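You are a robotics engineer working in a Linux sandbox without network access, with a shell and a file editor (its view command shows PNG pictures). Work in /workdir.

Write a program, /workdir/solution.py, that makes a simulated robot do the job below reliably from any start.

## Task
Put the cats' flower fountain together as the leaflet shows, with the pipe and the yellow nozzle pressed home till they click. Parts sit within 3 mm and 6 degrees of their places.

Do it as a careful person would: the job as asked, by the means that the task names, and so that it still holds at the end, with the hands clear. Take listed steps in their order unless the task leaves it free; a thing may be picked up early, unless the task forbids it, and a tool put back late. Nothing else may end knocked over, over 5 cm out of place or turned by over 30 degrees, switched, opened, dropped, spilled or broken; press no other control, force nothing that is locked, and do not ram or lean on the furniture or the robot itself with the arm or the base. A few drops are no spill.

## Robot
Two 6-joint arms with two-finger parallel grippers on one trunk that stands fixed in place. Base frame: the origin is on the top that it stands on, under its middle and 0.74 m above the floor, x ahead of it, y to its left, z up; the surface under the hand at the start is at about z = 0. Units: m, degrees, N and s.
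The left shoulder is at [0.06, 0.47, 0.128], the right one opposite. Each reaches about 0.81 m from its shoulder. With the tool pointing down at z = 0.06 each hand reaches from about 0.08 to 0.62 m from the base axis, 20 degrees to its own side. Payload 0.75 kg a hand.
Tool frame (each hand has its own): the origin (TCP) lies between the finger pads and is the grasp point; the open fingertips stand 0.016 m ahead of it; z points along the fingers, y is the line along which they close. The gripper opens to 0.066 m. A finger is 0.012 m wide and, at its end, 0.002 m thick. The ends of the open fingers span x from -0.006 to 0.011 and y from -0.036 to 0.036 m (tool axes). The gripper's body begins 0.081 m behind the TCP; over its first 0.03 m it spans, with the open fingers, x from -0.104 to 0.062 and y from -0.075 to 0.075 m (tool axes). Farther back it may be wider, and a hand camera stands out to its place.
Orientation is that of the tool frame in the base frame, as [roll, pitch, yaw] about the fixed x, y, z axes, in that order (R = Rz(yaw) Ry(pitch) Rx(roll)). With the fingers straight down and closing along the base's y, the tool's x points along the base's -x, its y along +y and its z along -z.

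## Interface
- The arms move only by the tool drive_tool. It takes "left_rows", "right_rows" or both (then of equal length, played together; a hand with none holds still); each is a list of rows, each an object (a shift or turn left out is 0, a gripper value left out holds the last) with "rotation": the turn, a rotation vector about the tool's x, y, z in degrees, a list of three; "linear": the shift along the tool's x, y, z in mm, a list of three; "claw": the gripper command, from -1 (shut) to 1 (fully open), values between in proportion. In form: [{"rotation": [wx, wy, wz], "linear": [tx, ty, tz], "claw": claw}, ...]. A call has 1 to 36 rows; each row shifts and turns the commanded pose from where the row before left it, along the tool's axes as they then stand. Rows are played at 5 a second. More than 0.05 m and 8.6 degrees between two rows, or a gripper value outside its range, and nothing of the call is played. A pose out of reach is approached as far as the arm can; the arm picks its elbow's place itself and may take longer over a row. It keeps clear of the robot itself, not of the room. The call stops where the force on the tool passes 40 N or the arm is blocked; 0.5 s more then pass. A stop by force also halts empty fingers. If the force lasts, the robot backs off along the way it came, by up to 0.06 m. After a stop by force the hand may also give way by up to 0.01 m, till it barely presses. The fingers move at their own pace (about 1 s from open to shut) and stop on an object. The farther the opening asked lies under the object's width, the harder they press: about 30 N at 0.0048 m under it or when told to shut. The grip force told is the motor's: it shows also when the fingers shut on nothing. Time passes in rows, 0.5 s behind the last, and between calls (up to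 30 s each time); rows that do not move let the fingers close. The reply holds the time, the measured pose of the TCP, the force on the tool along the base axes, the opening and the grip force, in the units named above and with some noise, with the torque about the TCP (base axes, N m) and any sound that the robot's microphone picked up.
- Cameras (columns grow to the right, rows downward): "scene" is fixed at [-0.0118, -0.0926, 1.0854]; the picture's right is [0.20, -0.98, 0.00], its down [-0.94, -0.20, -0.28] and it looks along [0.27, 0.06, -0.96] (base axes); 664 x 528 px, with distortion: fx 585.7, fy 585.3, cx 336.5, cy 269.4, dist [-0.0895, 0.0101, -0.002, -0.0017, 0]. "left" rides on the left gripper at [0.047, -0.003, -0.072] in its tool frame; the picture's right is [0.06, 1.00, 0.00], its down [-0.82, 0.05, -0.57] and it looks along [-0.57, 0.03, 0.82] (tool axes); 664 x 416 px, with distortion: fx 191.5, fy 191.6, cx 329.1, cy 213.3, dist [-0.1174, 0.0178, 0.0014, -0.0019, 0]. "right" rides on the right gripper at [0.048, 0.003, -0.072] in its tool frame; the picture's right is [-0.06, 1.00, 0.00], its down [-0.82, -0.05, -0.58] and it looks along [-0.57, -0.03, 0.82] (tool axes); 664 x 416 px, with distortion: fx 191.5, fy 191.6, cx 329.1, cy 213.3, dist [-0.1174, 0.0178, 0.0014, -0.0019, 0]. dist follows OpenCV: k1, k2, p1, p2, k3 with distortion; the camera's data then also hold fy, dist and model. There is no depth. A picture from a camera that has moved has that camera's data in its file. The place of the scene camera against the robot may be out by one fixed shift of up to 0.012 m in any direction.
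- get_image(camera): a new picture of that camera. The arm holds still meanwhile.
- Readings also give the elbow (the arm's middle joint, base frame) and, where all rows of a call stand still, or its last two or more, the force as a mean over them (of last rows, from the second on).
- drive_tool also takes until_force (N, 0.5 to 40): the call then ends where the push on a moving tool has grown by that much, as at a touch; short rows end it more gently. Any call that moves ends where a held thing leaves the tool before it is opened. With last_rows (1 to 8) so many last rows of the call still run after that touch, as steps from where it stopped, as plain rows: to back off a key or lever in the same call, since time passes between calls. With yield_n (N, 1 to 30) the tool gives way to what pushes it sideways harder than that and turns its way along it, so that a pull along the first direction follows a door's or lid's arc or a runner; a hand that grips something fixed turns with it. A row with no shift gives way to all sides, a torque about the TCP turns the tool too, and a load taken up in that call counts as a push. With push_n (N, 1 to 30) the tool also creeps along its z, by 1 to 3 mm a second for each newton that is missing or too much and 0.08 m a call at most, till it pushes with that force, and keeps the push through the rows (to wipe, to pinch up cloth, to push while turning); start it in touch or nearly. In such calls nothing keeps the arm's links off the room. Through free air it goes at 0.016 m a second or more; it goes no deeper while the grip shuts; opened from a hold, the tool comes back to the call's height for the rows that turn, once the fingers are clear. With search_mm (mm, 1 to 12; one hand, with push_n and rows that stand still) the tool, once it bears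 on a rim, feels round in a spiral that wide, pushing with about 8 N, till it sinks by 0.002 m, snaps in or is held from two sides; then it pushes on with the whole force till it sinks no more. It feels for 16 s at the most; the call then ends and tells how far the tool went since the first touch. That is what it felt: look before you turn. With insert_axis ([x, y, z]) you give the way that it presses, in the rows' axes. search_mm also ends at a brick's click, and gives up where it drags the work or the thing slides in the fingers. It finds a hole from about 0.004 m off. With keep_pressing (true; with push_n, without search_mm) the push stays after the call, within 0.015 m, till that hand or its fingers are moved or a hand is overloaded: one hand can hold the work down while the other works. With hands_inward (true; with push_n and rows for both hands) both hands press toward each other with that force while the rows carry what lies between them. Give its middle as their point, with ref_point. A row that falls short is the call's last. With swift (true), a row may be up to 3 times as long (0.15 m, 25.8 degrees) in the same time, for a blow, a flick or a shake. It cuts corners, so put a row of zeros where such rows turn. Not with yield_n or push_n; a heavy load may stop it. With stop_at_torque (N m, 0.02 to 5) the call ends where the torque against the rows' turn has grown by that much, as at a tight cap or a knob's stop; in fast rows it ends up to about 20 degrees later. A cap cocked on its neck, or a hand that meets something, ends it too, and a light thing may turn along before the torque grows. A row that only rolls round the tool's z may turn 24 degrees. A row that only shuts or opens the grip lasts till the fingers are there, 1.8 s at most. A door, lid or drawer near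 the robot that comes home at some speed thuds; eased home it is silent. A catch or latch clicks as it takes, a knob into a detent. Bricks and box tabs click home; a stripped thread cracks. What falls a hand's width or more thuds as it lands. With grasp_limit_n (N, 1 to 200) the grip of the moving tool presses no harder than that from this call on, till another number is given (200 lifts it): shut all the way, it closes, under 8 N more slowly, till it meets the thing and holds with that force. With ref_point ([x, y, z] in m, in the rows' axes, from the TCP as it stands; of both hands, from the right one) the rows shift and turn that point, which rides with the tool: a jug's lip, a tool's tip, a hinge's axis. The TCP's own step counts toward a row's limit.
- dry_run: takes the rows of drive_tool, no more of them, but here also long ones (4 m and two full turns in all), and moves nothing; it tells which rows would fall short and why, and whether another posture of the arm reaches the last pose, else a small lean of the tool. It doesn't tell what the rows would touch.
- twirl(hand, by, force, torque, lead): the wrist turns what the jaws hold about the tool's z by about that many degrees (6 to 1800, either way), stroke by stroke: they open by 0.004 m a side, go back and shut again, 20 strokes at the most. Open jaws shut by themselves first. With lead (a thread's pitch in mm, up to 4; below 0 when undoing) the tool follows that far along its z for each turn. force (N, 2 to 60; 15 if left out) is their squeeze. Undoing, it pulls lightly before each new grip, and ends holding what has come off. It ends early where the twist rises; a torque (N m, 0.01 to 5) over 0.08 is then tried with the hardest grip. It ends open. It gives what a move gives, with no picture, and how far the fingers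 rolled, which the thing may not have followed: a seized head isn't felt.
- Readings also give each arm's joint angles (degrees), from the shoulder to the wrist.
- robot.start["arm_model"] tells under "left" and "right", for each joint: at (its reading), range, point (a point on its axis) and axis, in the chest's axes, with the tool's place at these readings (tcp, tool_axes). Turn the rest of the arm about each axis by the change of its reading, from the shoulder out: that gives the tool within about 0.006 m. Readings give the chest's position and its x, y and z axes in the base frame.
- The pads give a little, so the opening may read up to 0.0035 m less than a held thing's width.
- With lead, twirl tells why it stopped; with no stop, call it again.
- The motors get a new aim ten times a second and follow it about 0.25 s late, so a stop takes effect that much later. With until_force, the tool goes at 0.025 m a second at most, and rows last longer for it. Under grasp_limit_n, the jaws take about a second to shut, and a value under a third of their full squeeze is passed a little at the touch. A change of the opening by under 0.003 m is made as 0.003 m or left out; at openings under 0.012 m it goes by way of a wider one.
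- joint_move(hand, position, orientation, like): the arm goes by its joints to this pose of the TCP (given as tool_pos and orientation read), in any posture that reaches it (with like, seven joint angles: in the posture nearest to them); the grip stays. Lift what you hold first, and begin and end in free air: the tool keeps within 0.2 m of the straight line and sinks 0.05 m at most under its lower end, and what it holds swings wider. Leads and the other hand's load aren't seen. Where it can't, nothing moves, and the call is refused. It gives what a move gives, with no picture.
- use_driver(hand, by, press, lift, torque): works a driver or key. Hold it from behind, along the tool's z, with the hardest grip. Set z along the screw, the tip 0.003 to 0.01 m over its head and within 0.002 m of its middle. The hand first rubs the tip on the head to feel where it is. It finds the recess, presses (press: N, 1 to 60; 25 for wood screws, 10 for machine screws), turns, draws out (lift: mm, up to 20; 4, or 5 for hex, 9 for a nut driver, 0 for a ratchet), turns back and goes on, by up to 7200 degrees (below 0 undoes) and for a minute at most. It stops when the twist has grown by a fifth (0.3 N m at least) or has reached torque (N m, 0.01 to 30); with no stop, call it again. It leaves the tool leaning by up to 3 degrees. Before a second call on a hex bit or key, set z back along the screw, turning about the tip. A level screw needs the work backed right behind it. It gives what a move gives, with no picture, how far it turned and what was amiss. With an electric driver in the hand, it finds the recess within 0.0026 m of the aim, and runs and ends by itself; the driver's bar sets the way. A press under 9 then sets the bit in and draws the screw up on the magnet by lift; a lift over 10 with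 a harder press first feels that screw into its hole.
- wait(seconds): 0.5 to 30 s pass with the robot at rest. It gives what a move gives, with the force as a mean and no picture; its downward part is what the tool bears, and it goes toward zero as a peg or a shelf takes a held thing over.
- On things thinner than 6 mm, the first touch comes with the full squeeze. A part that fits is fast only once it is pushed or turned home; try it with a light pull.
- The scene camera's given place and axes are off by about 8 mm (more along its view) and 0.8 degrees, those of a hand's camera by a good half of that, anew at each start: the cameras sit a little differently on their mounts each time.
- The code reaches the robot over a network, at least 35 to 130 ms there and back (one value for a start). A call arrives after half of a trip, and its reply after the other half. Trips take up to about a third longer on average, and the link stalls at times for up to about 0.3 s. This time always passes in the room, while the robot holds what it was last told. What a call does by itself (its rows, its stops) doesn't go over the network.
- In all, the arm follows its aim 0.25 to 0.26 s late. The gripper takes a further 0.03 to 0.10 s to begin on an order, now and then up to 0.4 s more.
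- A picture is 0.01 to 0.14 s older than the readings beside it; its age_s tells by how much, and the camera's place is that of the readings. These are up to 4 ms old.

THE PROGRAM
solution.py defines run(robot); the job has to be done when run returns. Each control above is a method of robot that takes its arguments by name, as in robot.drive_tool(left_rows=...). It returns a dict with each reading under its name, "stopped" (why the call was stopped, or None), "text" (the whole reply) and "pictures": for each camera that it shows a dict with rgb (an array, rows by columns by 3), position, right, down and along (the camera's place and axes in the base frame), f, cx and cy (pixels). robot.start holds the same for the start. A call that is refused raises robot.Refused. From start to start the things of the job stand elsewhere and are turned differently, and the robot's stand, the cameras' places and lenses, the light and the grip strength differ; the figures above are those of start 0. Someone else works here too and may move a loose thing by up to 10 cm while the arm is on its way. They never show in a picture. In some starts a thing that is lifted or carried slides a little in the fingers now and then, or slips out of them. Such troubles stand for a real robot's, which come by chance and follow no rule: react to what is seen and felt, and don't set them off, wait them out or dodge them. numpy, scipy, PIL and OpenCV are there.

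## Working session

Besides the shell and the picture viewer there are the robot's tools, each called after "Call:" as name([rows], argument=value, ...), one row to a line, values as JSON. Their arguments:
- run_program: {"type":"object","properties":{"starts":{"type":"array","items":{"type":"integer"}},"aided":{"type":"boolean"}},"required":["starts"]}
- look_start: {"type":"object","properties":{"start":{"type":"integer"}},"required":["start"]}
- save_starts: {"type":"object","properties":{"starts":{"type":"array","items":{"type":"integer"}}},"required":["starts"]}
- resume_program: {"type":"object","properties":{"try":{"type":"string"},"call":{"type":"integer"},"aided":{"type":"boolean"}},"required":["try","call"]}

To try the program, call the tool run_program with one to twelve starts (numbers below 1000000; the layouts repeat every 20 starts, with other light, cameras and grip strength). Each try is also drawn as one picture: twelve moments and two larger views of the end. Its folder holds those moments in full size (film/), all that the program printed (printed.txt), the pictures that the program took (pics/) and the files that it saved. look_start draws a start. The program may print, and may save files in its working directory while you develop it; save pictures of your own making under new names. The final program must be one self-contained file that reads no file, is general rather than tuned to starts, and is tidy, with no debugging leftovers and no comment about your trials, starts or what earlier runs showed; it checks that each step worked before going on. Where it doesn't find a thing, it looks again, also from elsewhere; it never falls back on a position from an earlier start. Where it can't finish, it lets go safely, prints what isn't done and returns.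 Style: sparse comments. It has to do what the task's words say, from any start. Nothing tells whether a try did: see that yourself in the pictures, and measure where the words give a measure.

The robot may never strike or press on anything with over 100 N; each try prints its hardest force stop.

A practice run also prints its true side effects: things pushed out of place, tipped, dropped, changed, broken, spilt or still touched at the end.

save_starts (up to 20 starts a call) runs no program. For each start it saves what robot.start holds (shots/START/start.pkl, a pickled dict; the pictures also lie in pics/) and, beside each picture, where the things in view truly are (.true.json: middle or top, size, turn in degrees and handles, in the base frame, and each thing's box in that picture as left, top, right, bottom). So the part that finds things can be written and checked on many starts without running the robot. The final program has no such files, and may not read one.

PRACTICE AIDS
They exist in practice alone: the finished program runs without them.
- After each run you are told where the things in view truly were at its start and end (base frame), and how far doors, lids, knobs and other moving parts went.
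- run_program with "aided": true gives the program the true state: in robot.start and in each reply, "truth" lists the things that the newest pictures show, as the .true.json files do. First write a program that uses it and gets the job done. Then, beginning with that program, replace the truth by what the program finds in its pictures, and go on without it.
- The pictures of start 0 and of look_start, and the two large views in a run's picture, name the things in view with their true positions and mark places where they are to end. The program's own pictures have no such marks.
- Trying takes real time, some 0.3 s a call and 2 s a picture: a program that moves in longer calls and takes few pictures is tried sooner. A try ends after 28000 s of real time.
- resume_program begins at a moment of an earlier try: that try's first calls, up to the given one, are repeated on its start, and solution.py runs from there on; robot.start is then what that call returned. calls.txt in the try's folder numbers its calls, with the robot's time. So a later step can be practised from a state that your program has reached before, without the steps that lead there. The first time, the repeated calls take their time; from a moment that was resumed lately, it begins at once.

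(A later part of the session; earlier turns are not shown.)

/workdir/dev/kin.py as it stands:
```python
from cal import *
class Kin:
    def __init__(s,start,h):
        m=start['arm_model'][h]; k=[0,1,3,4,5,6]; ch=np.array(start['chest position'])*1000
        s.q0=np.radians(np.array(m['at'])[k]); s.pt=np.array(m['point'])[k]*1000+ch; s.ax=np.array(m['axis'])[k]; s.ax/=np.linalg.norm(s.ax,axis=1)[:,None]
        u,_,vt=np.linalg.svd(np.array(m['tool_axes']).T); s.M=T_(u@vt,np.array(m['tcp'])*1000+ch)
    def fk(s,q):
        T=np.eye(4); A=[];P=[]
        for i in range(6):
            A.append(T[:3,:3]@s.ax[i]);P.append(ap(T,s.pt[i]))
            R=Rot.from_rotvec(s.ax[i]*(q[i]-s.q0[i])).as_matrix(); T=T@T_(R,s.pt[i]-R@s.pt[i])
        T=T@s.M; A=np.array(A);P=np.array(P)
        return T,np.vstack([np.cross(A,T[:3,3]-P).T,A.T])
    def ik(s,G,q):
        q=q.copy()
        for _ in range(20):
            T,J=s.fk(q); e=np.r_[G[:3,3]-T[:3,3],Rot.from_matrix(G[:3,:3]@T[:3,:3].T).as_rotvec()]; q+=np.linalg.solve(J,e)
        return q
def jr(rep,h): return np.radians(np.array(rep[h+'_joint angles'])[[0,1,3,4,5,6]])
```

```bash
cd /workdir/dev && cat c5.py && python c5.py 2>&1 | tail -40
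```

```text
from kin import *
import sys
np.set_printoptions(precision=2,suppress=True,linewidth=220,floatmode='fixed',sign=' ')
def skew(v): return np.array([[0,-v[2],v[1]],[v[2],0,-v[0]],[-v[1],v[0],0]])
for run in ('007_start1','007_start10'):
    am,ch,out=pickle.load(open(f'cams_{run}.pkl','rb')); pics,log=load(run)
    for h in ('left','right'):
        K=Kin({'arm_model':am,'chest position':ch},h)
        # play state per picture
        st=[];s=np.zeros(6);qp=None;last=None
        for kind,kw,rep in log:
            if 'time_s' in rep:
                q=K.ik(tool(rep,h),jr(rep,h)); last=rep
                if qp is not None: s=np.clip(s+np.degrees(q-qp)/.15,-1,1)
                qp=q
            if kind=='pic' and kw['c']==h and last[h+'_width']>.06: st.append(s.copy())
        D=[o for o in out if o[0]==h]; Y=[];B={k:[] for k in ('joint','base','mount','sag','play')}
        keep=[]
        for (c,q,Tt,T0,T,H,qual),s in zip(D,st):
            if qual[0]<.55: continue
            E=T@inv(T0); p=Tt[:3,3]; Y.append(np.r_[ap(E,p)-p,Rot.from_matrix(E[:3,:3]).as_rotvec()*150]); J=K.fk(q)[1]*np.array([1,1,1,150,150,150])[:,None]*np.pi/180
            B['joint'].append(J); d=np.pi/180
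            B['base'].append(np.block([[np.eye(3),-skew(p-K.pt[1])*d],[np.zeros((3,3)),np.eye(3)*150*d]]))
            R=Tt[:3,:3]; B['mount'].append(np.block([[R,-skew(p-T0[:3,3])@R*d],[np.zeros((3,3)),R*150*d]]))
            B['sag'].append(J*(J[2]/d/400)); B['play'].append(J*s)
        Y=np.array(Y); B={k:np.array(v) for k,v in B.items()}; sg=dict(joint=[2]*6,base=[4,4,4,.5,.5,.5],mount=[4,4,4,.5,.5,.5],sag=[.5]*6,play=[.2]*6)
        print(run,h,len(Y))
        for use in (['joint','mount'],['joint','mount','base'],['joint','mount','base','sag'],['joint','mount','base','sag','play']):
            A=np.concatenate([B[k] for k in use],2).reshape(-1,6*len(use)); S=np.concatenate([sg[k] for k in use])
            x=np.linalg.solve(A.T@A/.09+np.diag(1/S**2),A.T@Y.ravel()/.09); r=Y-(A@x).reshape(-1,6)
            print('  ',len(use),'rms',r.std(0),'max',abs(r).max(0))
        for i,k in enumerate(use): print('     ',k,x[6*i:6*i+6])
007_start1 left 32
   2 rms [ 0.46  0.41  0.38  0.38  0.34  0.16] max [ 0.95  2.02  1.29  0.85  0.84  0.39]
   3 rms [ 0.34  0.24  0.34  0.24  0.30  0.18] max [ 0.91  0.44  1.03  0.60  0.66  0.52]
   4 rms [ 0.30  0.22  0.31  0.20  0.28  0.17] max [ 0.49  0.42  0.91  0.48  0.78  0.50]
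   5 rms [ 0.30  0.22  0.30  0.19  0.28  0.17] max [ 0.57  0.42  0.78  0.48  0.77  0.45]
      joint [ 0.68 -0.38 -0.34 -2.15  0.19 -0.58]
      mount [-0.58  3.04  5.51 -0.52  0.29  0.01]
      base [ 2.64 -0.82  4.51 -0.05 -0.10 -0.04]
      sag [ 0.00 -0.53 -1.02 -0.12  0.17  0.00]
      play [ 0.01  0.01 -0.01  0.00  0.01  0.00]
007_start1 right 32
   2 rms [ 1.47  2.10  0.82  0.49  0.46  0.39] max [ 7.97  5.79  1.93  1.46  1.03  1.78]
   3 rms [ 1.38  0.48  0.35  0.27  0.30  0.33] max [ 7.29  1.39  1.74  0.92  0.61  1.29]
   4 rms [ 0.91  0.43  0.17  0.25  0.49  0.37] max [ 4.58  1.40  0.38  0.70  2.15  1.39]
   5 rms [ 0.88  0.44  0.22  0.25  0.48  0.38] max [ 4.34  1.39  0.55  0.71  2.05  1.43]
      joint [-0.57 -0.79 -2.51  1.79 -2.16  1.61]
      mount [-0.33  1.87 10.59 -0.51  0.26  0.14]
      base [-6.97 -2.02 18.22  0.35  0.69 -0.04]
      sag [ 0.00 -0.58 -3.62  2.10 -1.95  0.00]
      play [-0.04  0.03  0.03 -0.01  0.00 -0.00]
007_start10 left 32
   2 rms [ 0.83  0.84  1.73  0.87  0.43  0.23] max [ 2.45  2.71  8.34  3.13  1.27  0.44]
   3 rms [ 0.59  0.63  1.58  0.84  0.42  0.29] max [ 1.83  2.84  7.70  3.35  1.19  1.23]
   4 rms [ 0.56  0.63  1.56  0.81  0.40  0.37] max [ 1.84  2.84  7.67  3.43  1.26  1.72]
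   5 rms [ 0.55  0.57  1.46  0.76  0.42  0.34] max [ 1.74  2.46  7.00  3.06  1.06  1.48]
      joint [ 1.03 -0.12 -2.08 -4.23  1.99  0.58]
      mount [-4.57 -1.21  0.43  0.30 -0.42 -0.00]
      base [ 2.05 -2.95 -1.30 -0.01  0.26 -0.06]
      sag [ 0.00 -0.46 -1.65 -0.90 -0.72  0.00]
      play [ 0.02  0.04 -0.05  0.00  0.07 -0.01]
007_start10 right 32
   2 rms [ 0.72  0.50  0.33  0.31  0.31  0.22] max [ 1.28  1.79  0.70  0.77  1.00  0.61]
   3 rms [ 0.28  0.28  0.24  0.19  0.24  0.25] max [ 0.67  0.92  0.53  0.52  0.51  0.65]
   4 rms [ 0.28  0.28  0.23  0.19  0.24  0.24] max [ 0.67  0.92  0.51  0.53  0.50  0.62]
   5 rms [ 0.27  0.27  0.21  0.20  0.25  0.24] max [ 0.65  0.86  0.55  0.54  0.54  0.62]
      joint [-0.56  0.16 -0.49  1.22  0.28 -4.13]
      mount [-3.39 -2.18 -1.15 -0.20  0.22 -0.23]
      base [-0.61 -1.80  0.57 -0.02  0.36 -0.03]
      sag [ 0.00  0.18 -0.28 -0.10 -0.12 -0.00]
      play [-0.01 -0.01  0.01 -0.02  0.01 -0.00]
```

```bash
mkdir -p /workdir/src && cd /workdir/src && cat > p1_shapes.py <<'E'
"""Puts the flower fountain together: pump, sponge, pipe, holder, filters, cover, flower, nozzle.

Lengths are in mm. One Kalman filter holds the arms' errors, the cameras' mounts and the parts'
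poses; it is fed by fitting the parts' edges in the pictures.
"""
import itertools

import cv2
import numpy as np
from scipy.spatial.transform import Rotation

DEG = np.pi / 180
X, Y, Z = np.eye(3)
ONE = np.eye(4)
norm = np.linalg.norm


class Trouble(Exception):
    """A step that didn't work."""


# ---------------------------------------------------------------- geometry

def pose(rotation, place):
    T = np.eye(4)
    T[:3, :3], T[:3, 3] = rotation, place
    return T


def shift(x=0.0, y=0.0, z=0.0):
    return pose(np.eye(3), (x, y, z))


def spin(vector):
    return cv2.Rodrigues(np.array(vector, float))[0]


def turn(axis, degrees):
    return pose(spin(axis * degrees * DEG), 0)


def as_pose(twist):
    return pose(spin(twist[3:]), twist[:3])


def as_poses(twists):
    T = np.tile(ONE, (len(twists), 1, 1))
    T[:, :3, :3], T[:, :3, 3] = Rotation.from_rotvec(twists[:, 3:]).as_matrix(), twists[:, :3]
    return T


def as_twist(T):
    return np.concatenate([T[:3, 3], Rotation.from_matrix(T[:3, :3]).as_rotvec()])


def inv(T):
    return pose(T[:3, :3].T, -T[:3, :3].T @ T[:3, 3])


def carry(T, points):
    return points @ T[:3, :3].T + T[:3, 3]


def skew(v):
    return np.array([[0, -v[2], v[1]], [v[2], 0, -v[0]], [-v[1], v[0], 0]])


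def adjoint(T):
    A = np.zeros((6, 6))
    A[:3, :3] = A[3:, 3:] = T[:3, :3]
    A[:3, 3:] = skew(T[:3, 3]) @ T[:3, :3]
    return A


def wrap(angle, period=360):
    return (angle + period / 2) % period - period / 2


def yaw_of(T):
    return np.arctan2(T[1, 0] - T[0, 1], T[0, 0] + T[1, 1]) / DEG


def tilt_of(T):
    return np.arccos(np.clip(T[2, 2], -1, 1)) / DEG


def level(T):
    return shift(*T[:3, 3]) @ turn(Z, yaw_of(T))


def angle_about(axis, a, b):
    return np.arctan2(axis @ skew(a) @ b, a @ b - (axis @ a) * (axis @ b))


def spread(across, up, tilt, yaw):
    return np.array([across, across, up, tilt * DEG, tilt * DEG, yaw * DEG])


# ---------------------------------------------------------------- shapes

# Log colour as (red - green, blue - green, green), and how far each may stray.
COLOURS = {
    'blue': ((-0.20, 0.11, 5.2), (0.14, 0.14, 1.0)),
    'green': ((-0.30, -0.72, 5.4), (0.22, 0.35, 1.0)),
    'teal': ((-0.50, 0.02, 5.3), (0.24, 0.20, 1.0)),
    'orange': ((0.50, -0.55, 5.1), (0.17, 0.25, 1.0)),
    'yellow': ((0.06, -1.00, 5.5), (0.20, 0.40, 1.0)),
    'grey': ((0.00, -0.02, 5.4), (0.14, 0.17, 0.9)),
    'white': ((0.02, -0.05, 5.6), (0.16, 0.18, 0.5)),
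    'slate': ((0.00, 0.00, 4.4), (0.16, 0.20, 0.5)),
}
KEYS = list(COLOURS) + ['dark', 'light', 'any']


class Block:
    """An upright prism with rounded corners, hollow if it has a wall.

    Its edges, by letter: t top outline against what lies behind, c crease of the top,
    b bottom outline, v sides, o whole top outline. The key tells what lies inside them.
    """

    def __init__(self, half, radius, heights, edges='', key='any', at=(0, 0), wall=0, solid=True):
        self.half, self.radius, self.heights = np.array(half, float), radius, heights
        self.kinds, self.key, self.at, self.wall, self.solid = edges, key, np.array(at, float), wall, solid
        angles = np.arange(24) * 15 * DEG
        sides = np.column_stack([np.cos(angles), np.sin(angles), np.zeros(24)])
        self.normals = np.vstack([sides, Z, -Z])
        reach = sides[:, :2] @ self.at + abs(sides[:, :2]) @ (self.half - radius) + radius
        self.offsets = np.concatenate([reach, [heights[1], -heights[0]]])

    def outline(self, pitch):
        """Points round the block and their outward normals, anticlockwise."""
        points, normals = [], []
        core = self.half - self.radius
        corners = [core * s for s in ((1, 1), (-1, 1), (-1, -1), (1, -1))]
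        for k, corner in enumerate(corners):
            count = max(3, round(self.radius * np.pi / 2 / pitch)) if self.radius else 0
            for angle in (k + (np.arange(count) + 0.5) / max(count, 1)) * np.pi / 2:
                normals.append([np.cos(angle), np.sin(angle), 0])
                points.append(corner + self.radius * np.array(normals[-1][:2]))
            side = corners[(k + 1) % 4] - corner
            count = round(norm(side) / pitch)
            for t in 0.04 + 0.92 * (np.arange(count) + 0.5) / max(count, 1):
                normals.append([(0, 1, 0), (-1, 0, 0), (0, -1, 0), (1, 0, 0)][k])
                points.append(corner + t * side + self.radius * np.array(normals[-1][:2]))
        return np.column_stack([np.array(points) + self.at, np.zeros(len(points))]), np.array(normals, float)

    def edges(self, pitch):
        """Rows of point, tangent, two directions from which it shows, and key."""
        low, high = self.heights
        key, plain = KEYS.index(self.key), KEYS.index('any')
        rows = []
        for p, n in zip(*self.outline(pitch)):
            t, top, foot = skew(Z) @ n, p + high * Z, p + low * Z
            cases = {'t': [(top, t, Z, -n, key), (top, -t, n, -Z, key)], 'c': [(top, t, Z, n, plain)],
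                     'b': [(foot, t, n, Z, key), (foot, -t, -Z, -n, key)], 'o': [(top, t, Z, Z, key)], 'v': []}
            rows += [case for kind in self.kinds for case in cases[kind]]
        if 'v' in self.kinds:
            step = 20 if self.radius else 90
            count = max(3, round((high - low) / pitch))
            for angle in np.arange(step / 2, 360, step):
                a, n, b = (turn(Z, angle + k * step / 2)[:3, 0] for k in (-1, 0, 1))
                p = np.append(self.at + np.sign(n[:2].round(6)) * (self.half - self.radius), 0) + self.radius * n
                for z in low + (high - low) * (np.arange(count) + 0.5) / count:
                    rows += [(p + z * Z, Z, a, -b, key), (p + z * Z, -Z, b, -a, key)]
        return np.array([np.hstack(row) for row in rows]).reshape(-1, 13)

    def hides(self, points, eye):
        toward = (eye - points) @ self.normals.T
        toward[abs(toward) < 1e-9] = 1e-9
        room = self.offsets - 0.5 - points @ self.normals.T

        def span(room):
            t = room / toward
            return np.where(toward < 0, t, 0).max(1).clip(0), np.where(toward > 0, t, 1).min(1)

        enter, leave = span(room)
        if not self.wall:
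            return enter < leave
        first, last = span(room + np.concatenate([np.full(24, 1 - self.wall), [1e3, 0]]))
        return (enter < leave) & ((first > enter + 1e-6) | (last < leave - 1e-6))

    def distance(self, points):
        d = abs(points[:, :2] - self.at) - (self.half - self.radius)
        flat = norm(d.clip(0), axis=1) + d.max(1).clip(None, 0) - self.radius
        if self.wall:
            flat = np.maximum(flat, -flat - self.wall)
        tall = np.maximum(points[:, 2] - self.heights[1], self.heights[0] - points[:, 2])
        return np.hypot(flat.clip(0), tall.clip(0)) + np.maximum(flat, tall).clip(None, 0)


def disc(radius, heights, *args, **options):
    return Block((radius, radius), radius, heights, *args, **options)


def hole(radius, height, at=(0, 0)):
    return disc(radius, (height, height), 'o', 'dark', at=at, solid=False)


def fence(x, half, height):
    return [Block(np.add(half, grow), 0, (height, height), 'o', key, at=(x, 0), solid=False)
            for grow, key in ((0, 'dark'), (2.2, 'light'))]


class Shape:
    def __init__(self, blocks, colour, anchor, period, pitch=2.5):
        """`anchor`: height and size of a patch of its colour; `period`: the turn that leaves it alike."""
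        self.colour, self.anchor, self.period = colour, anchor, period
        self.solids = [block for block in blocks if block.solid]
        self.edges = np.vstack([block.edges(pitch) for block in blocks])
        self.hull = np.vstack([block.outline(10)[0] + z * Z for block in self.solids for z in block.heights])
        self.height = self.hull[:, 2].max()
        self.middle = self.height / 2 * Z
        self.size = norm(self.hull - self.middle, axis=1).max()

    def hides(self, points, eye):
        return np.any([block.hides(points, eye) for block in self.solids], axis=0)

    def distance(self, points):
        return np.min([block.distance(points) for block in self.solids], axis=0)


SHAPES = {
    'basin': Shape([Block((100, 80), 15.3, (0, 85), 't', 'blue', wall=3),
                    *fence(8, (21.2, 18.2), 13.2), *fence(46.8, (12.1, 18.2), 13.2)], 'blue', (45, 70), 360, 4),
    'cover': Shape([Block((100, 80), 16.3, (7, 10.2), 't', 'green'), disc(19, (10, 28), 'c'), hole(7, 28),
                    Block((95, 75), 12, (0, 7)),
                    *[Block((1.9, 11), 0, (10.2, 10.2), 'o', 'dark', at=at, solid=False)
                      for at in itertools.product((-78.2, 78.2), (-36.1, 0, 36.1))]], 'green', (10, 70), 180, 4),
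    'holder': Shape([Block((93.5, 73.5), 13, (0, 3.9), 'tb', 'grey'), disc(13.6, (4, 27), 'c'), hole(7, 27),
                     *fence(-56.5, (29.2, 61.2), 9), *fence(56.5, (29.2, 61.2), 9)], 'grey', (4, 65), 180, 5),
    'filter': Shape([Block((28, 60), 0, (0, 8.5), 'tb', 'white'),
                     Block((6.5, 13.5), 0, (8.5, 23.5), 'tbcv', 'teal')], 'teal', (20, 7), 180, 3),
    'pump': Shape([Block((20, 17), 0, (0, 30), 'tbcv', 'slate'), disc(10, (30, 41), 'o', 'light', at=(-8, 0)),
                   hole(6.5, 41, (-8, 0))], 'slate', (22, 14), 360),
    'sponge': Shape([Block((11, 17), 0, (0, 30), 'tbcv', 'orange')], 'orange', (20, 10), 180),
    'flower': Shape([*[disc(9.5, (13, 17), 't', 'white', at=turn(Z, a)[:2, 0] * 18.6) for a in range(0, 360, 60)],
                     disc(10, (0, 18)), hole(6.6, 18)], 'white', (17, 22), 60),
    'nozzle': Shape([disc(10.8, (0, 14), 'tbv', 'yellow'), disc(6, (14, 18))], 'yellow', (10, 7), 0, 2),
    'pipe': Shape([disc(6.1, (0, 98), 'tbv', 'grey'), hole(3.9, 98)], 'grey', (65, 5), 0),
    'tray': Shape([Block((145, 145), 0, (0, 25), wall=5),
                   Block((145, 145), 0, (15, 15), 'o', 'dark', solid=False),
                   Block((140, 140), 0, (15, 15), 'o', 'light', solid=False)], None, (0, 0), 90, 10),
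}


def finger_lines(width, side):
    """The end of a finger, its inner edge and its outer edge, each by two points in the tool frame."""
    lines = np.array([[(8.2, 0, 16), (-1.6, 0, 16)], [(-1.6, 0, 16), (-21.85, 5.7, -40)],
                      [(19.7, 25.7, -40), (8.2, 2, 16)]])
    return (lines + width / 2 * Y) * (1, side, 1)


def finger_edges(width):
    rows = []
    for side in (1, -1):
        for (a, b), span in zip(finger_lines(width, side), ((0.2, 0.8, 5), (0.08, 0.7, 14), (0.55, 0.95, 14))):
            rows += [np.hstack([a + t * (b - a), -side * (b - a) / norm(b - a), -Z, -Z, KEYS.index('dark')])
                     for t in np.linspace(*span)]
    return np.array(rows)


def hand_points(width):
    """Points on the fingers, on the gripper's body and on its camera, in the tool frame."""
    fingers = [(x, side * (width / 2 + y), 16 - back)
               for back in (0, 5, 10, 16, 23, 31, 40, 50, 62, 76) for side in (1, -1)
               for x in (8.2 + 0.21 * back, 3, -1.6 - 0.36 * back) for y in (0, 2 + 0.42 * back)]
    body = itertools.product(np.linspace(-104, 25, 9), np.linspace(-75, 75, 11), (-81, -111))
    camera = itertools.product((38, 52, 66), (-22, -7, 7, 22), (-66, -83, -100))
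    return np.array(fingers + list(body) + list(camera))
E
cat > p2_vision.py <<'E'


# ---------------------------------------------------------------- pictures

def sample(image, uv, mode=cv2.INTER_LINEAR):
    uv = uv.astype(np.float32)
    return cv2.remap(image, uv[..., 0], uv[..., 1], mode, borderMode=cv2.BORDER_REPLICATE)


def likeness(rgb, key):
    """How much each colour is the key's, so that it falls across an edge from inside to outside."""
    log = np.log(rgb.clip(0) + 10)
    green = log[..., 1]
    if KEYS[key] in ('dark', 'light'):
        return green * (-1.6 if KEYS[key] == 'dark' else 1.6)
    mean, stray = COLOURS[KEYS[key]]
    parts = (log[..., 0] - green, log[..., 2] - green, green)
    return np.exp(-0.5 * sum(((part - m) / s) ** 2 for part, m, s in zip(parts, mean, stray)))


class Picture:
    def __init__(self, shot):
        self.rgb = cv2.GaussianBlur(shot['rgb'].astype(np.float32), (0, 0), 0.6)
        self.focal, self.centre = np.array([shot['f'], shot['fy']]), np.array([shot['cx'], shot['cy']])
        self.lens = np.array(shot['dist'], float)
        axes = np.column_stack([shot['right'], shot['down'], shot['along']])
        self.pose = pose(Rotation.from_matrix(axes).as_matrix(), np.array(shot['position']) * 1000)
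        self.clear = np.zeros(self.rgb.shape[:2], np.uint8)
        self.clear[3:-3, 3:-3] = 1
        self.cache = {}

    def project(self, points):
        depth = np.maximum(points[..., 2], 1)
        x, y = (points[..., 0] / depth).clip(-2.6, 2.6), (points[..., 1] / depth).clip(-2.6, 2.6)
        k1, k2, p1, p2, k3 = self.lens.tolist()
        r = x * x + y * y
        gain = 1 + r * (k1 + r * (k2 + r * k3))
        u = x * gain + 2 * p1 * x * y + p2 * (r + 2 * x * x)
        v = y * gain + 2 * p2 * x * y + p1 * (r + 2 * y * y)
        return np.stack([u, v], -1) * self.focal + self.centre

    def rays(self, uv):
        flat = cv2.undistortPointsIter(((uv - self.centre) / self.focal)[:, None], np.eye(3), self.lens,
                                       None, None, (cv2.TERM_CRITERIA_COUNT, 40, 0))
        return np.column_stack([flat[:, 0], np.ones(len(uv))])

    def mask_fingers(self, tool, width):
        rows, columns = self.clear.shape
        for side in (1, -1):
            end, inner, outer = finger_lines(width, side)
            uv = self.project(carry(tool, np.array([outer.mean(0), end[0], end[1], inner[1]])))
            border = columns if uv[0, 0] > uv[1, 0] else 0
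            corners = np.vstack([uv, [uv[3, 0], rows], [border, rows], [border, uv[0, 1] - 4]]).astype(np.int32)
            cv2.fillPoly(self.clear, [corners], 0)
            cv2.polylines(self.clear, [corners], True, 0, 7)

    def shows(self, points):
        uv = self.project(points).round().astype(int).clip(0, np.array(self.clear.shape[::-1]) - 1)
        return (self.clear[uv[..., 1], uv[..., 0]] > 0) & (points[..., 2] > 15)

    def trace(self, points, tangents):
        """Edge points in the picture, and their outward normals there."""
        uv = self.project(points)
        along = self.project(points + 0.2 * tangents) - uv
        return uv, along[..., ::-1] * (-1, 1) / np.sqrt((along ** 2).sum(-1, keepdims=True) + 1e-12)

    def likeness(self, key):
        if key not in self.cache:
            self.cache[key] = likeness(self.rgb, key)
        return self.cache[key]

    def slope(self, key, blur):
        if (key, blur) not in self.cache:
            soft = cv2.GaussianBlur(self.likeness(key), (0, 0), blur)
            scale = -2.5 * np.hypot(blur, 1) / 8
            self.cache[key, blur] = cv2.merge([cv2.Sobel(soft, -1, k, 1 - k, scale=scale) for k in (1, 0)])
        return self.cache[key, blur]

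    def scores(self, edges, poses, blur):
        """For each pose of a shape before the camera: how well its edges meet the picture's."""
        R, t = poses[:, :3, :3].astype(np.float32), poses[:, None, :3, 3].astype(np.float32)
        edges = edges.astype(np.float32)
        points, tangents = edges[:, 0:3] @ R.transpose(0, 2, 1) + t, edges[:, 3:6] @ R.transpose(0, 2, 1)
        eye = -(t @ R)[:, 0]
        facing = np.all([eye @ edges[:, k:k + 3].T > (edges[:, k:k + 3] * edges[:, :3]).sum(1) for k in (6, 9)], 0)
        uv, normals = self.trace(points, tangents)
        fall = np.zeros(facing.shape)
        for key in np.unique(edges[:, 12]):
            some = edges[:, 12] == key
            fall[:, some] = (sample(self.slope(int(key), blur), uv[:, some]) * normals[:, some]).sum(-1)
        return (fall.clip(-0.2, 0.45) * (facing & self.shows(points))).sum(1) / (facing.sum(1) + 3)

    def find_edges(self, uv, normals, keys, reach):
        """How far along each normal the picture's edge lies, and how much that counts."""
        steps = np.arange(-reach - 2, reach + 2.1, 0.5)
        line = uv[:, None] + steps[None, :, None] * normals[:, None]
        aside = (normals[:, ::-1] * (1, -1))[:, None]
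        rgb = sum(sample(self.rgb, line + k * aside, cv2.INTER_CUBIC) for k in (-1, 0, 1)) / 3
        slope = norm(rgb[:, 5:-3] - rgb[:, 3:-5], axis=2)
        gate = np.ones_like(slope)
        for key in set(keys.astype(int)) - {KEYS.index('any')}:
            like = likeness(rgb[keys == key], key)
            gate[keys == key] = ((like[:, 1:-7] - like[:, 7:-1]) / 0.2).clip(0, 1)
        steps = steps[4:-4]
        peak = np.zeros_like(slope)
        peak[:, 1:-1] = (slope[:, 1:-1] >= slope[:, 2:]) & (slope[:, 1:-1] > np.maximum(slope[:, :-2], 4))
        merit = peak * np.sqrt(slope) * gate * np.exp(-(steps / reach) ** 2)
        i, j = np.arange(len(uv)), merit.argmax(1).clip(1, len(steps) - 2)
        a, b, c = slope[i, j - 1], slope[i, j], slope[i, j + 1]
        offset = steps[j] + 0.25 * (a - c) / np.minimum(a - 2 * b + c, -1e-6)
        return offset.clip(-reach, reach), peak[i, j] * gate[i, j] * np.minimum(1, b / 12)


class Fit:
    """A shape's pose before a camera, refined from `start` by its edges under a Gaussian prior."""

    def __init__(self, picture, visible, start, expected, covariance):
        self.pose, self.quality, self.count = start, 0.0, 0
        prior = np.linalg.inv(covariance)
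        for reach in (4, 3, 2, 2):
            edges = visible(self.pose)
            if len(edges) < 12:
                return
            uv, normals = picture.trace(carry(self.pose, edges[:, :3]), edges[:, 3:6] @ self.pose[:3, :3].T)
            offset, weight = picture.find_edges(uv, normals, edges[:, 12], reach)
            found = uv + offset[:, None] * normals
            # Points closer together than a few pixels don't err independently.
            share = min(1.0, 2 * np.pi * np.sqrt(uv.var(0).sum()) / (2.5 * len(uv)))
            for _ in range(2):
                points = carry(self.pose, edges[:, :3])
                here = picture.project(points)
                miss = ((found - here) * normals).sum(1)
                pull = np.column_stack([((picture.project(points + 0.01 * axis) - here) * normals).sum(1) * 100
                                        for axis in self.pose[:3, :3].T])
                J = np.column_stack([pull, np.cross(edges[:, :3], pull)])
                w = share * weight ** 2 / (1 + (miss / (0.2 * reach)) ** 2) / 0.4 ** 2
                self.information, force = J.T @ (J * w[:, None]), J.T @ (w * miss)
                error = as_twist(inv(expected) @ self.pose)
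                change = np.linalg.solve(self.information + prior, force - prior @ error)
                self.pose = self.pose @ as_pose(change)
                self.force = force - self.information @ change
        self.edges, self.met = edges, (abs(miss) < 0.8) & (weight > 0.3)
        self.quality, self.count = self.met.mean(), len(edges)
        self.surprise = np.sqrt(error @ prior @ error)


# ---------------------------------------------------------------- estimation

class Frame:
    """A pose against a parent frame, with six places in the filter for its error."""

    def __init__(self, belief, parent, T, sigma):
        self.belief, self.parent, self.T = belief, parent, T
        self.slot = belief.add(self, sigma)

    def locate(self):
        """The pose in the world, and the twist that each error of the filter gives it."""
        W, J = self.parent.locate() if self.parent else (ONE, np.zeros((6, len(self.belief.P))))
        W = W @ self.T
        J[:, self.slot] += adjoint(W)
        return W, J

    @property
    def world(self):
        return self.parent.world @ self.T if self.parent else self.T

    def against(self, other):
        (W, J), (V, K) = self.locate(), other.locate() if other else (ONE, 0)
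        return inv(V) @ W, adjoint(inv(W)) @ (J - K)

    def correct(self, change):
        self.T = self.T @ as_pose(change)

    def loosen(self, sigma):
        self.belief.P[self.slot, self.slot] += np.diag(np.square(sigma))

    def reset(self, parent, T, sigma):
        self.parent, self.T = parent, T
        self.belief.P[self.slot], self.belief.P[:, self.slot] = 0, 0
        self.loosen(sigma)

    def attach(self, parent):
        T, H = self.against(parent)
        A = np.eye(len(self.belief.P))
        A[self.slot] = H
        self.parent, self.T, self.belief.P = parent, T, A @ self.belief.P @ A.T


class Belief:
    def __init__(self):
        self.P, self.frames = np.zeros((0, 0)), []

    def add(self, frame, sigma):
        count = len(self.P)
        self.P = np.pad(self.P, (0, len(sigma)))
        self.P[count:, count:] = np.diag(np.square(sigma))
        self.frames.append(frame)
        return slice(count, len(self.P))

    def expect(self, frame, camera):
        T, H = frame.against(camera)
        return T, H @ self.P @ H.T

    def fuse(self, frame, camera, measured, information, force, floor):
        done = np.zeros(len(self.P))
        for _ in range(3):
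            T, H = frame.against(camera)
            gain = self.P @ H.T @ np.linalg.inv(information @ (H @ self.P @ H.T + floor) + np.eye(6))
            change = gain @ (force - information @ (as_twist(inv(measured) @ T) - H @ done)) - done
            done += change
            for each in self.frames:
                each.correct(change[each.slot])
        self.P = self.P - gain @ information @ H @ self.P
        self.P = (self.P + self.P.T) / 2


class Part(Frame):
    def __init__(self, belief, name):
        super().__init__(belief, None, ONE, np.zeros(6))
        self.name, self.shape, self.known = name, SHAPES[name], False
E
```

```text
(no output)
```

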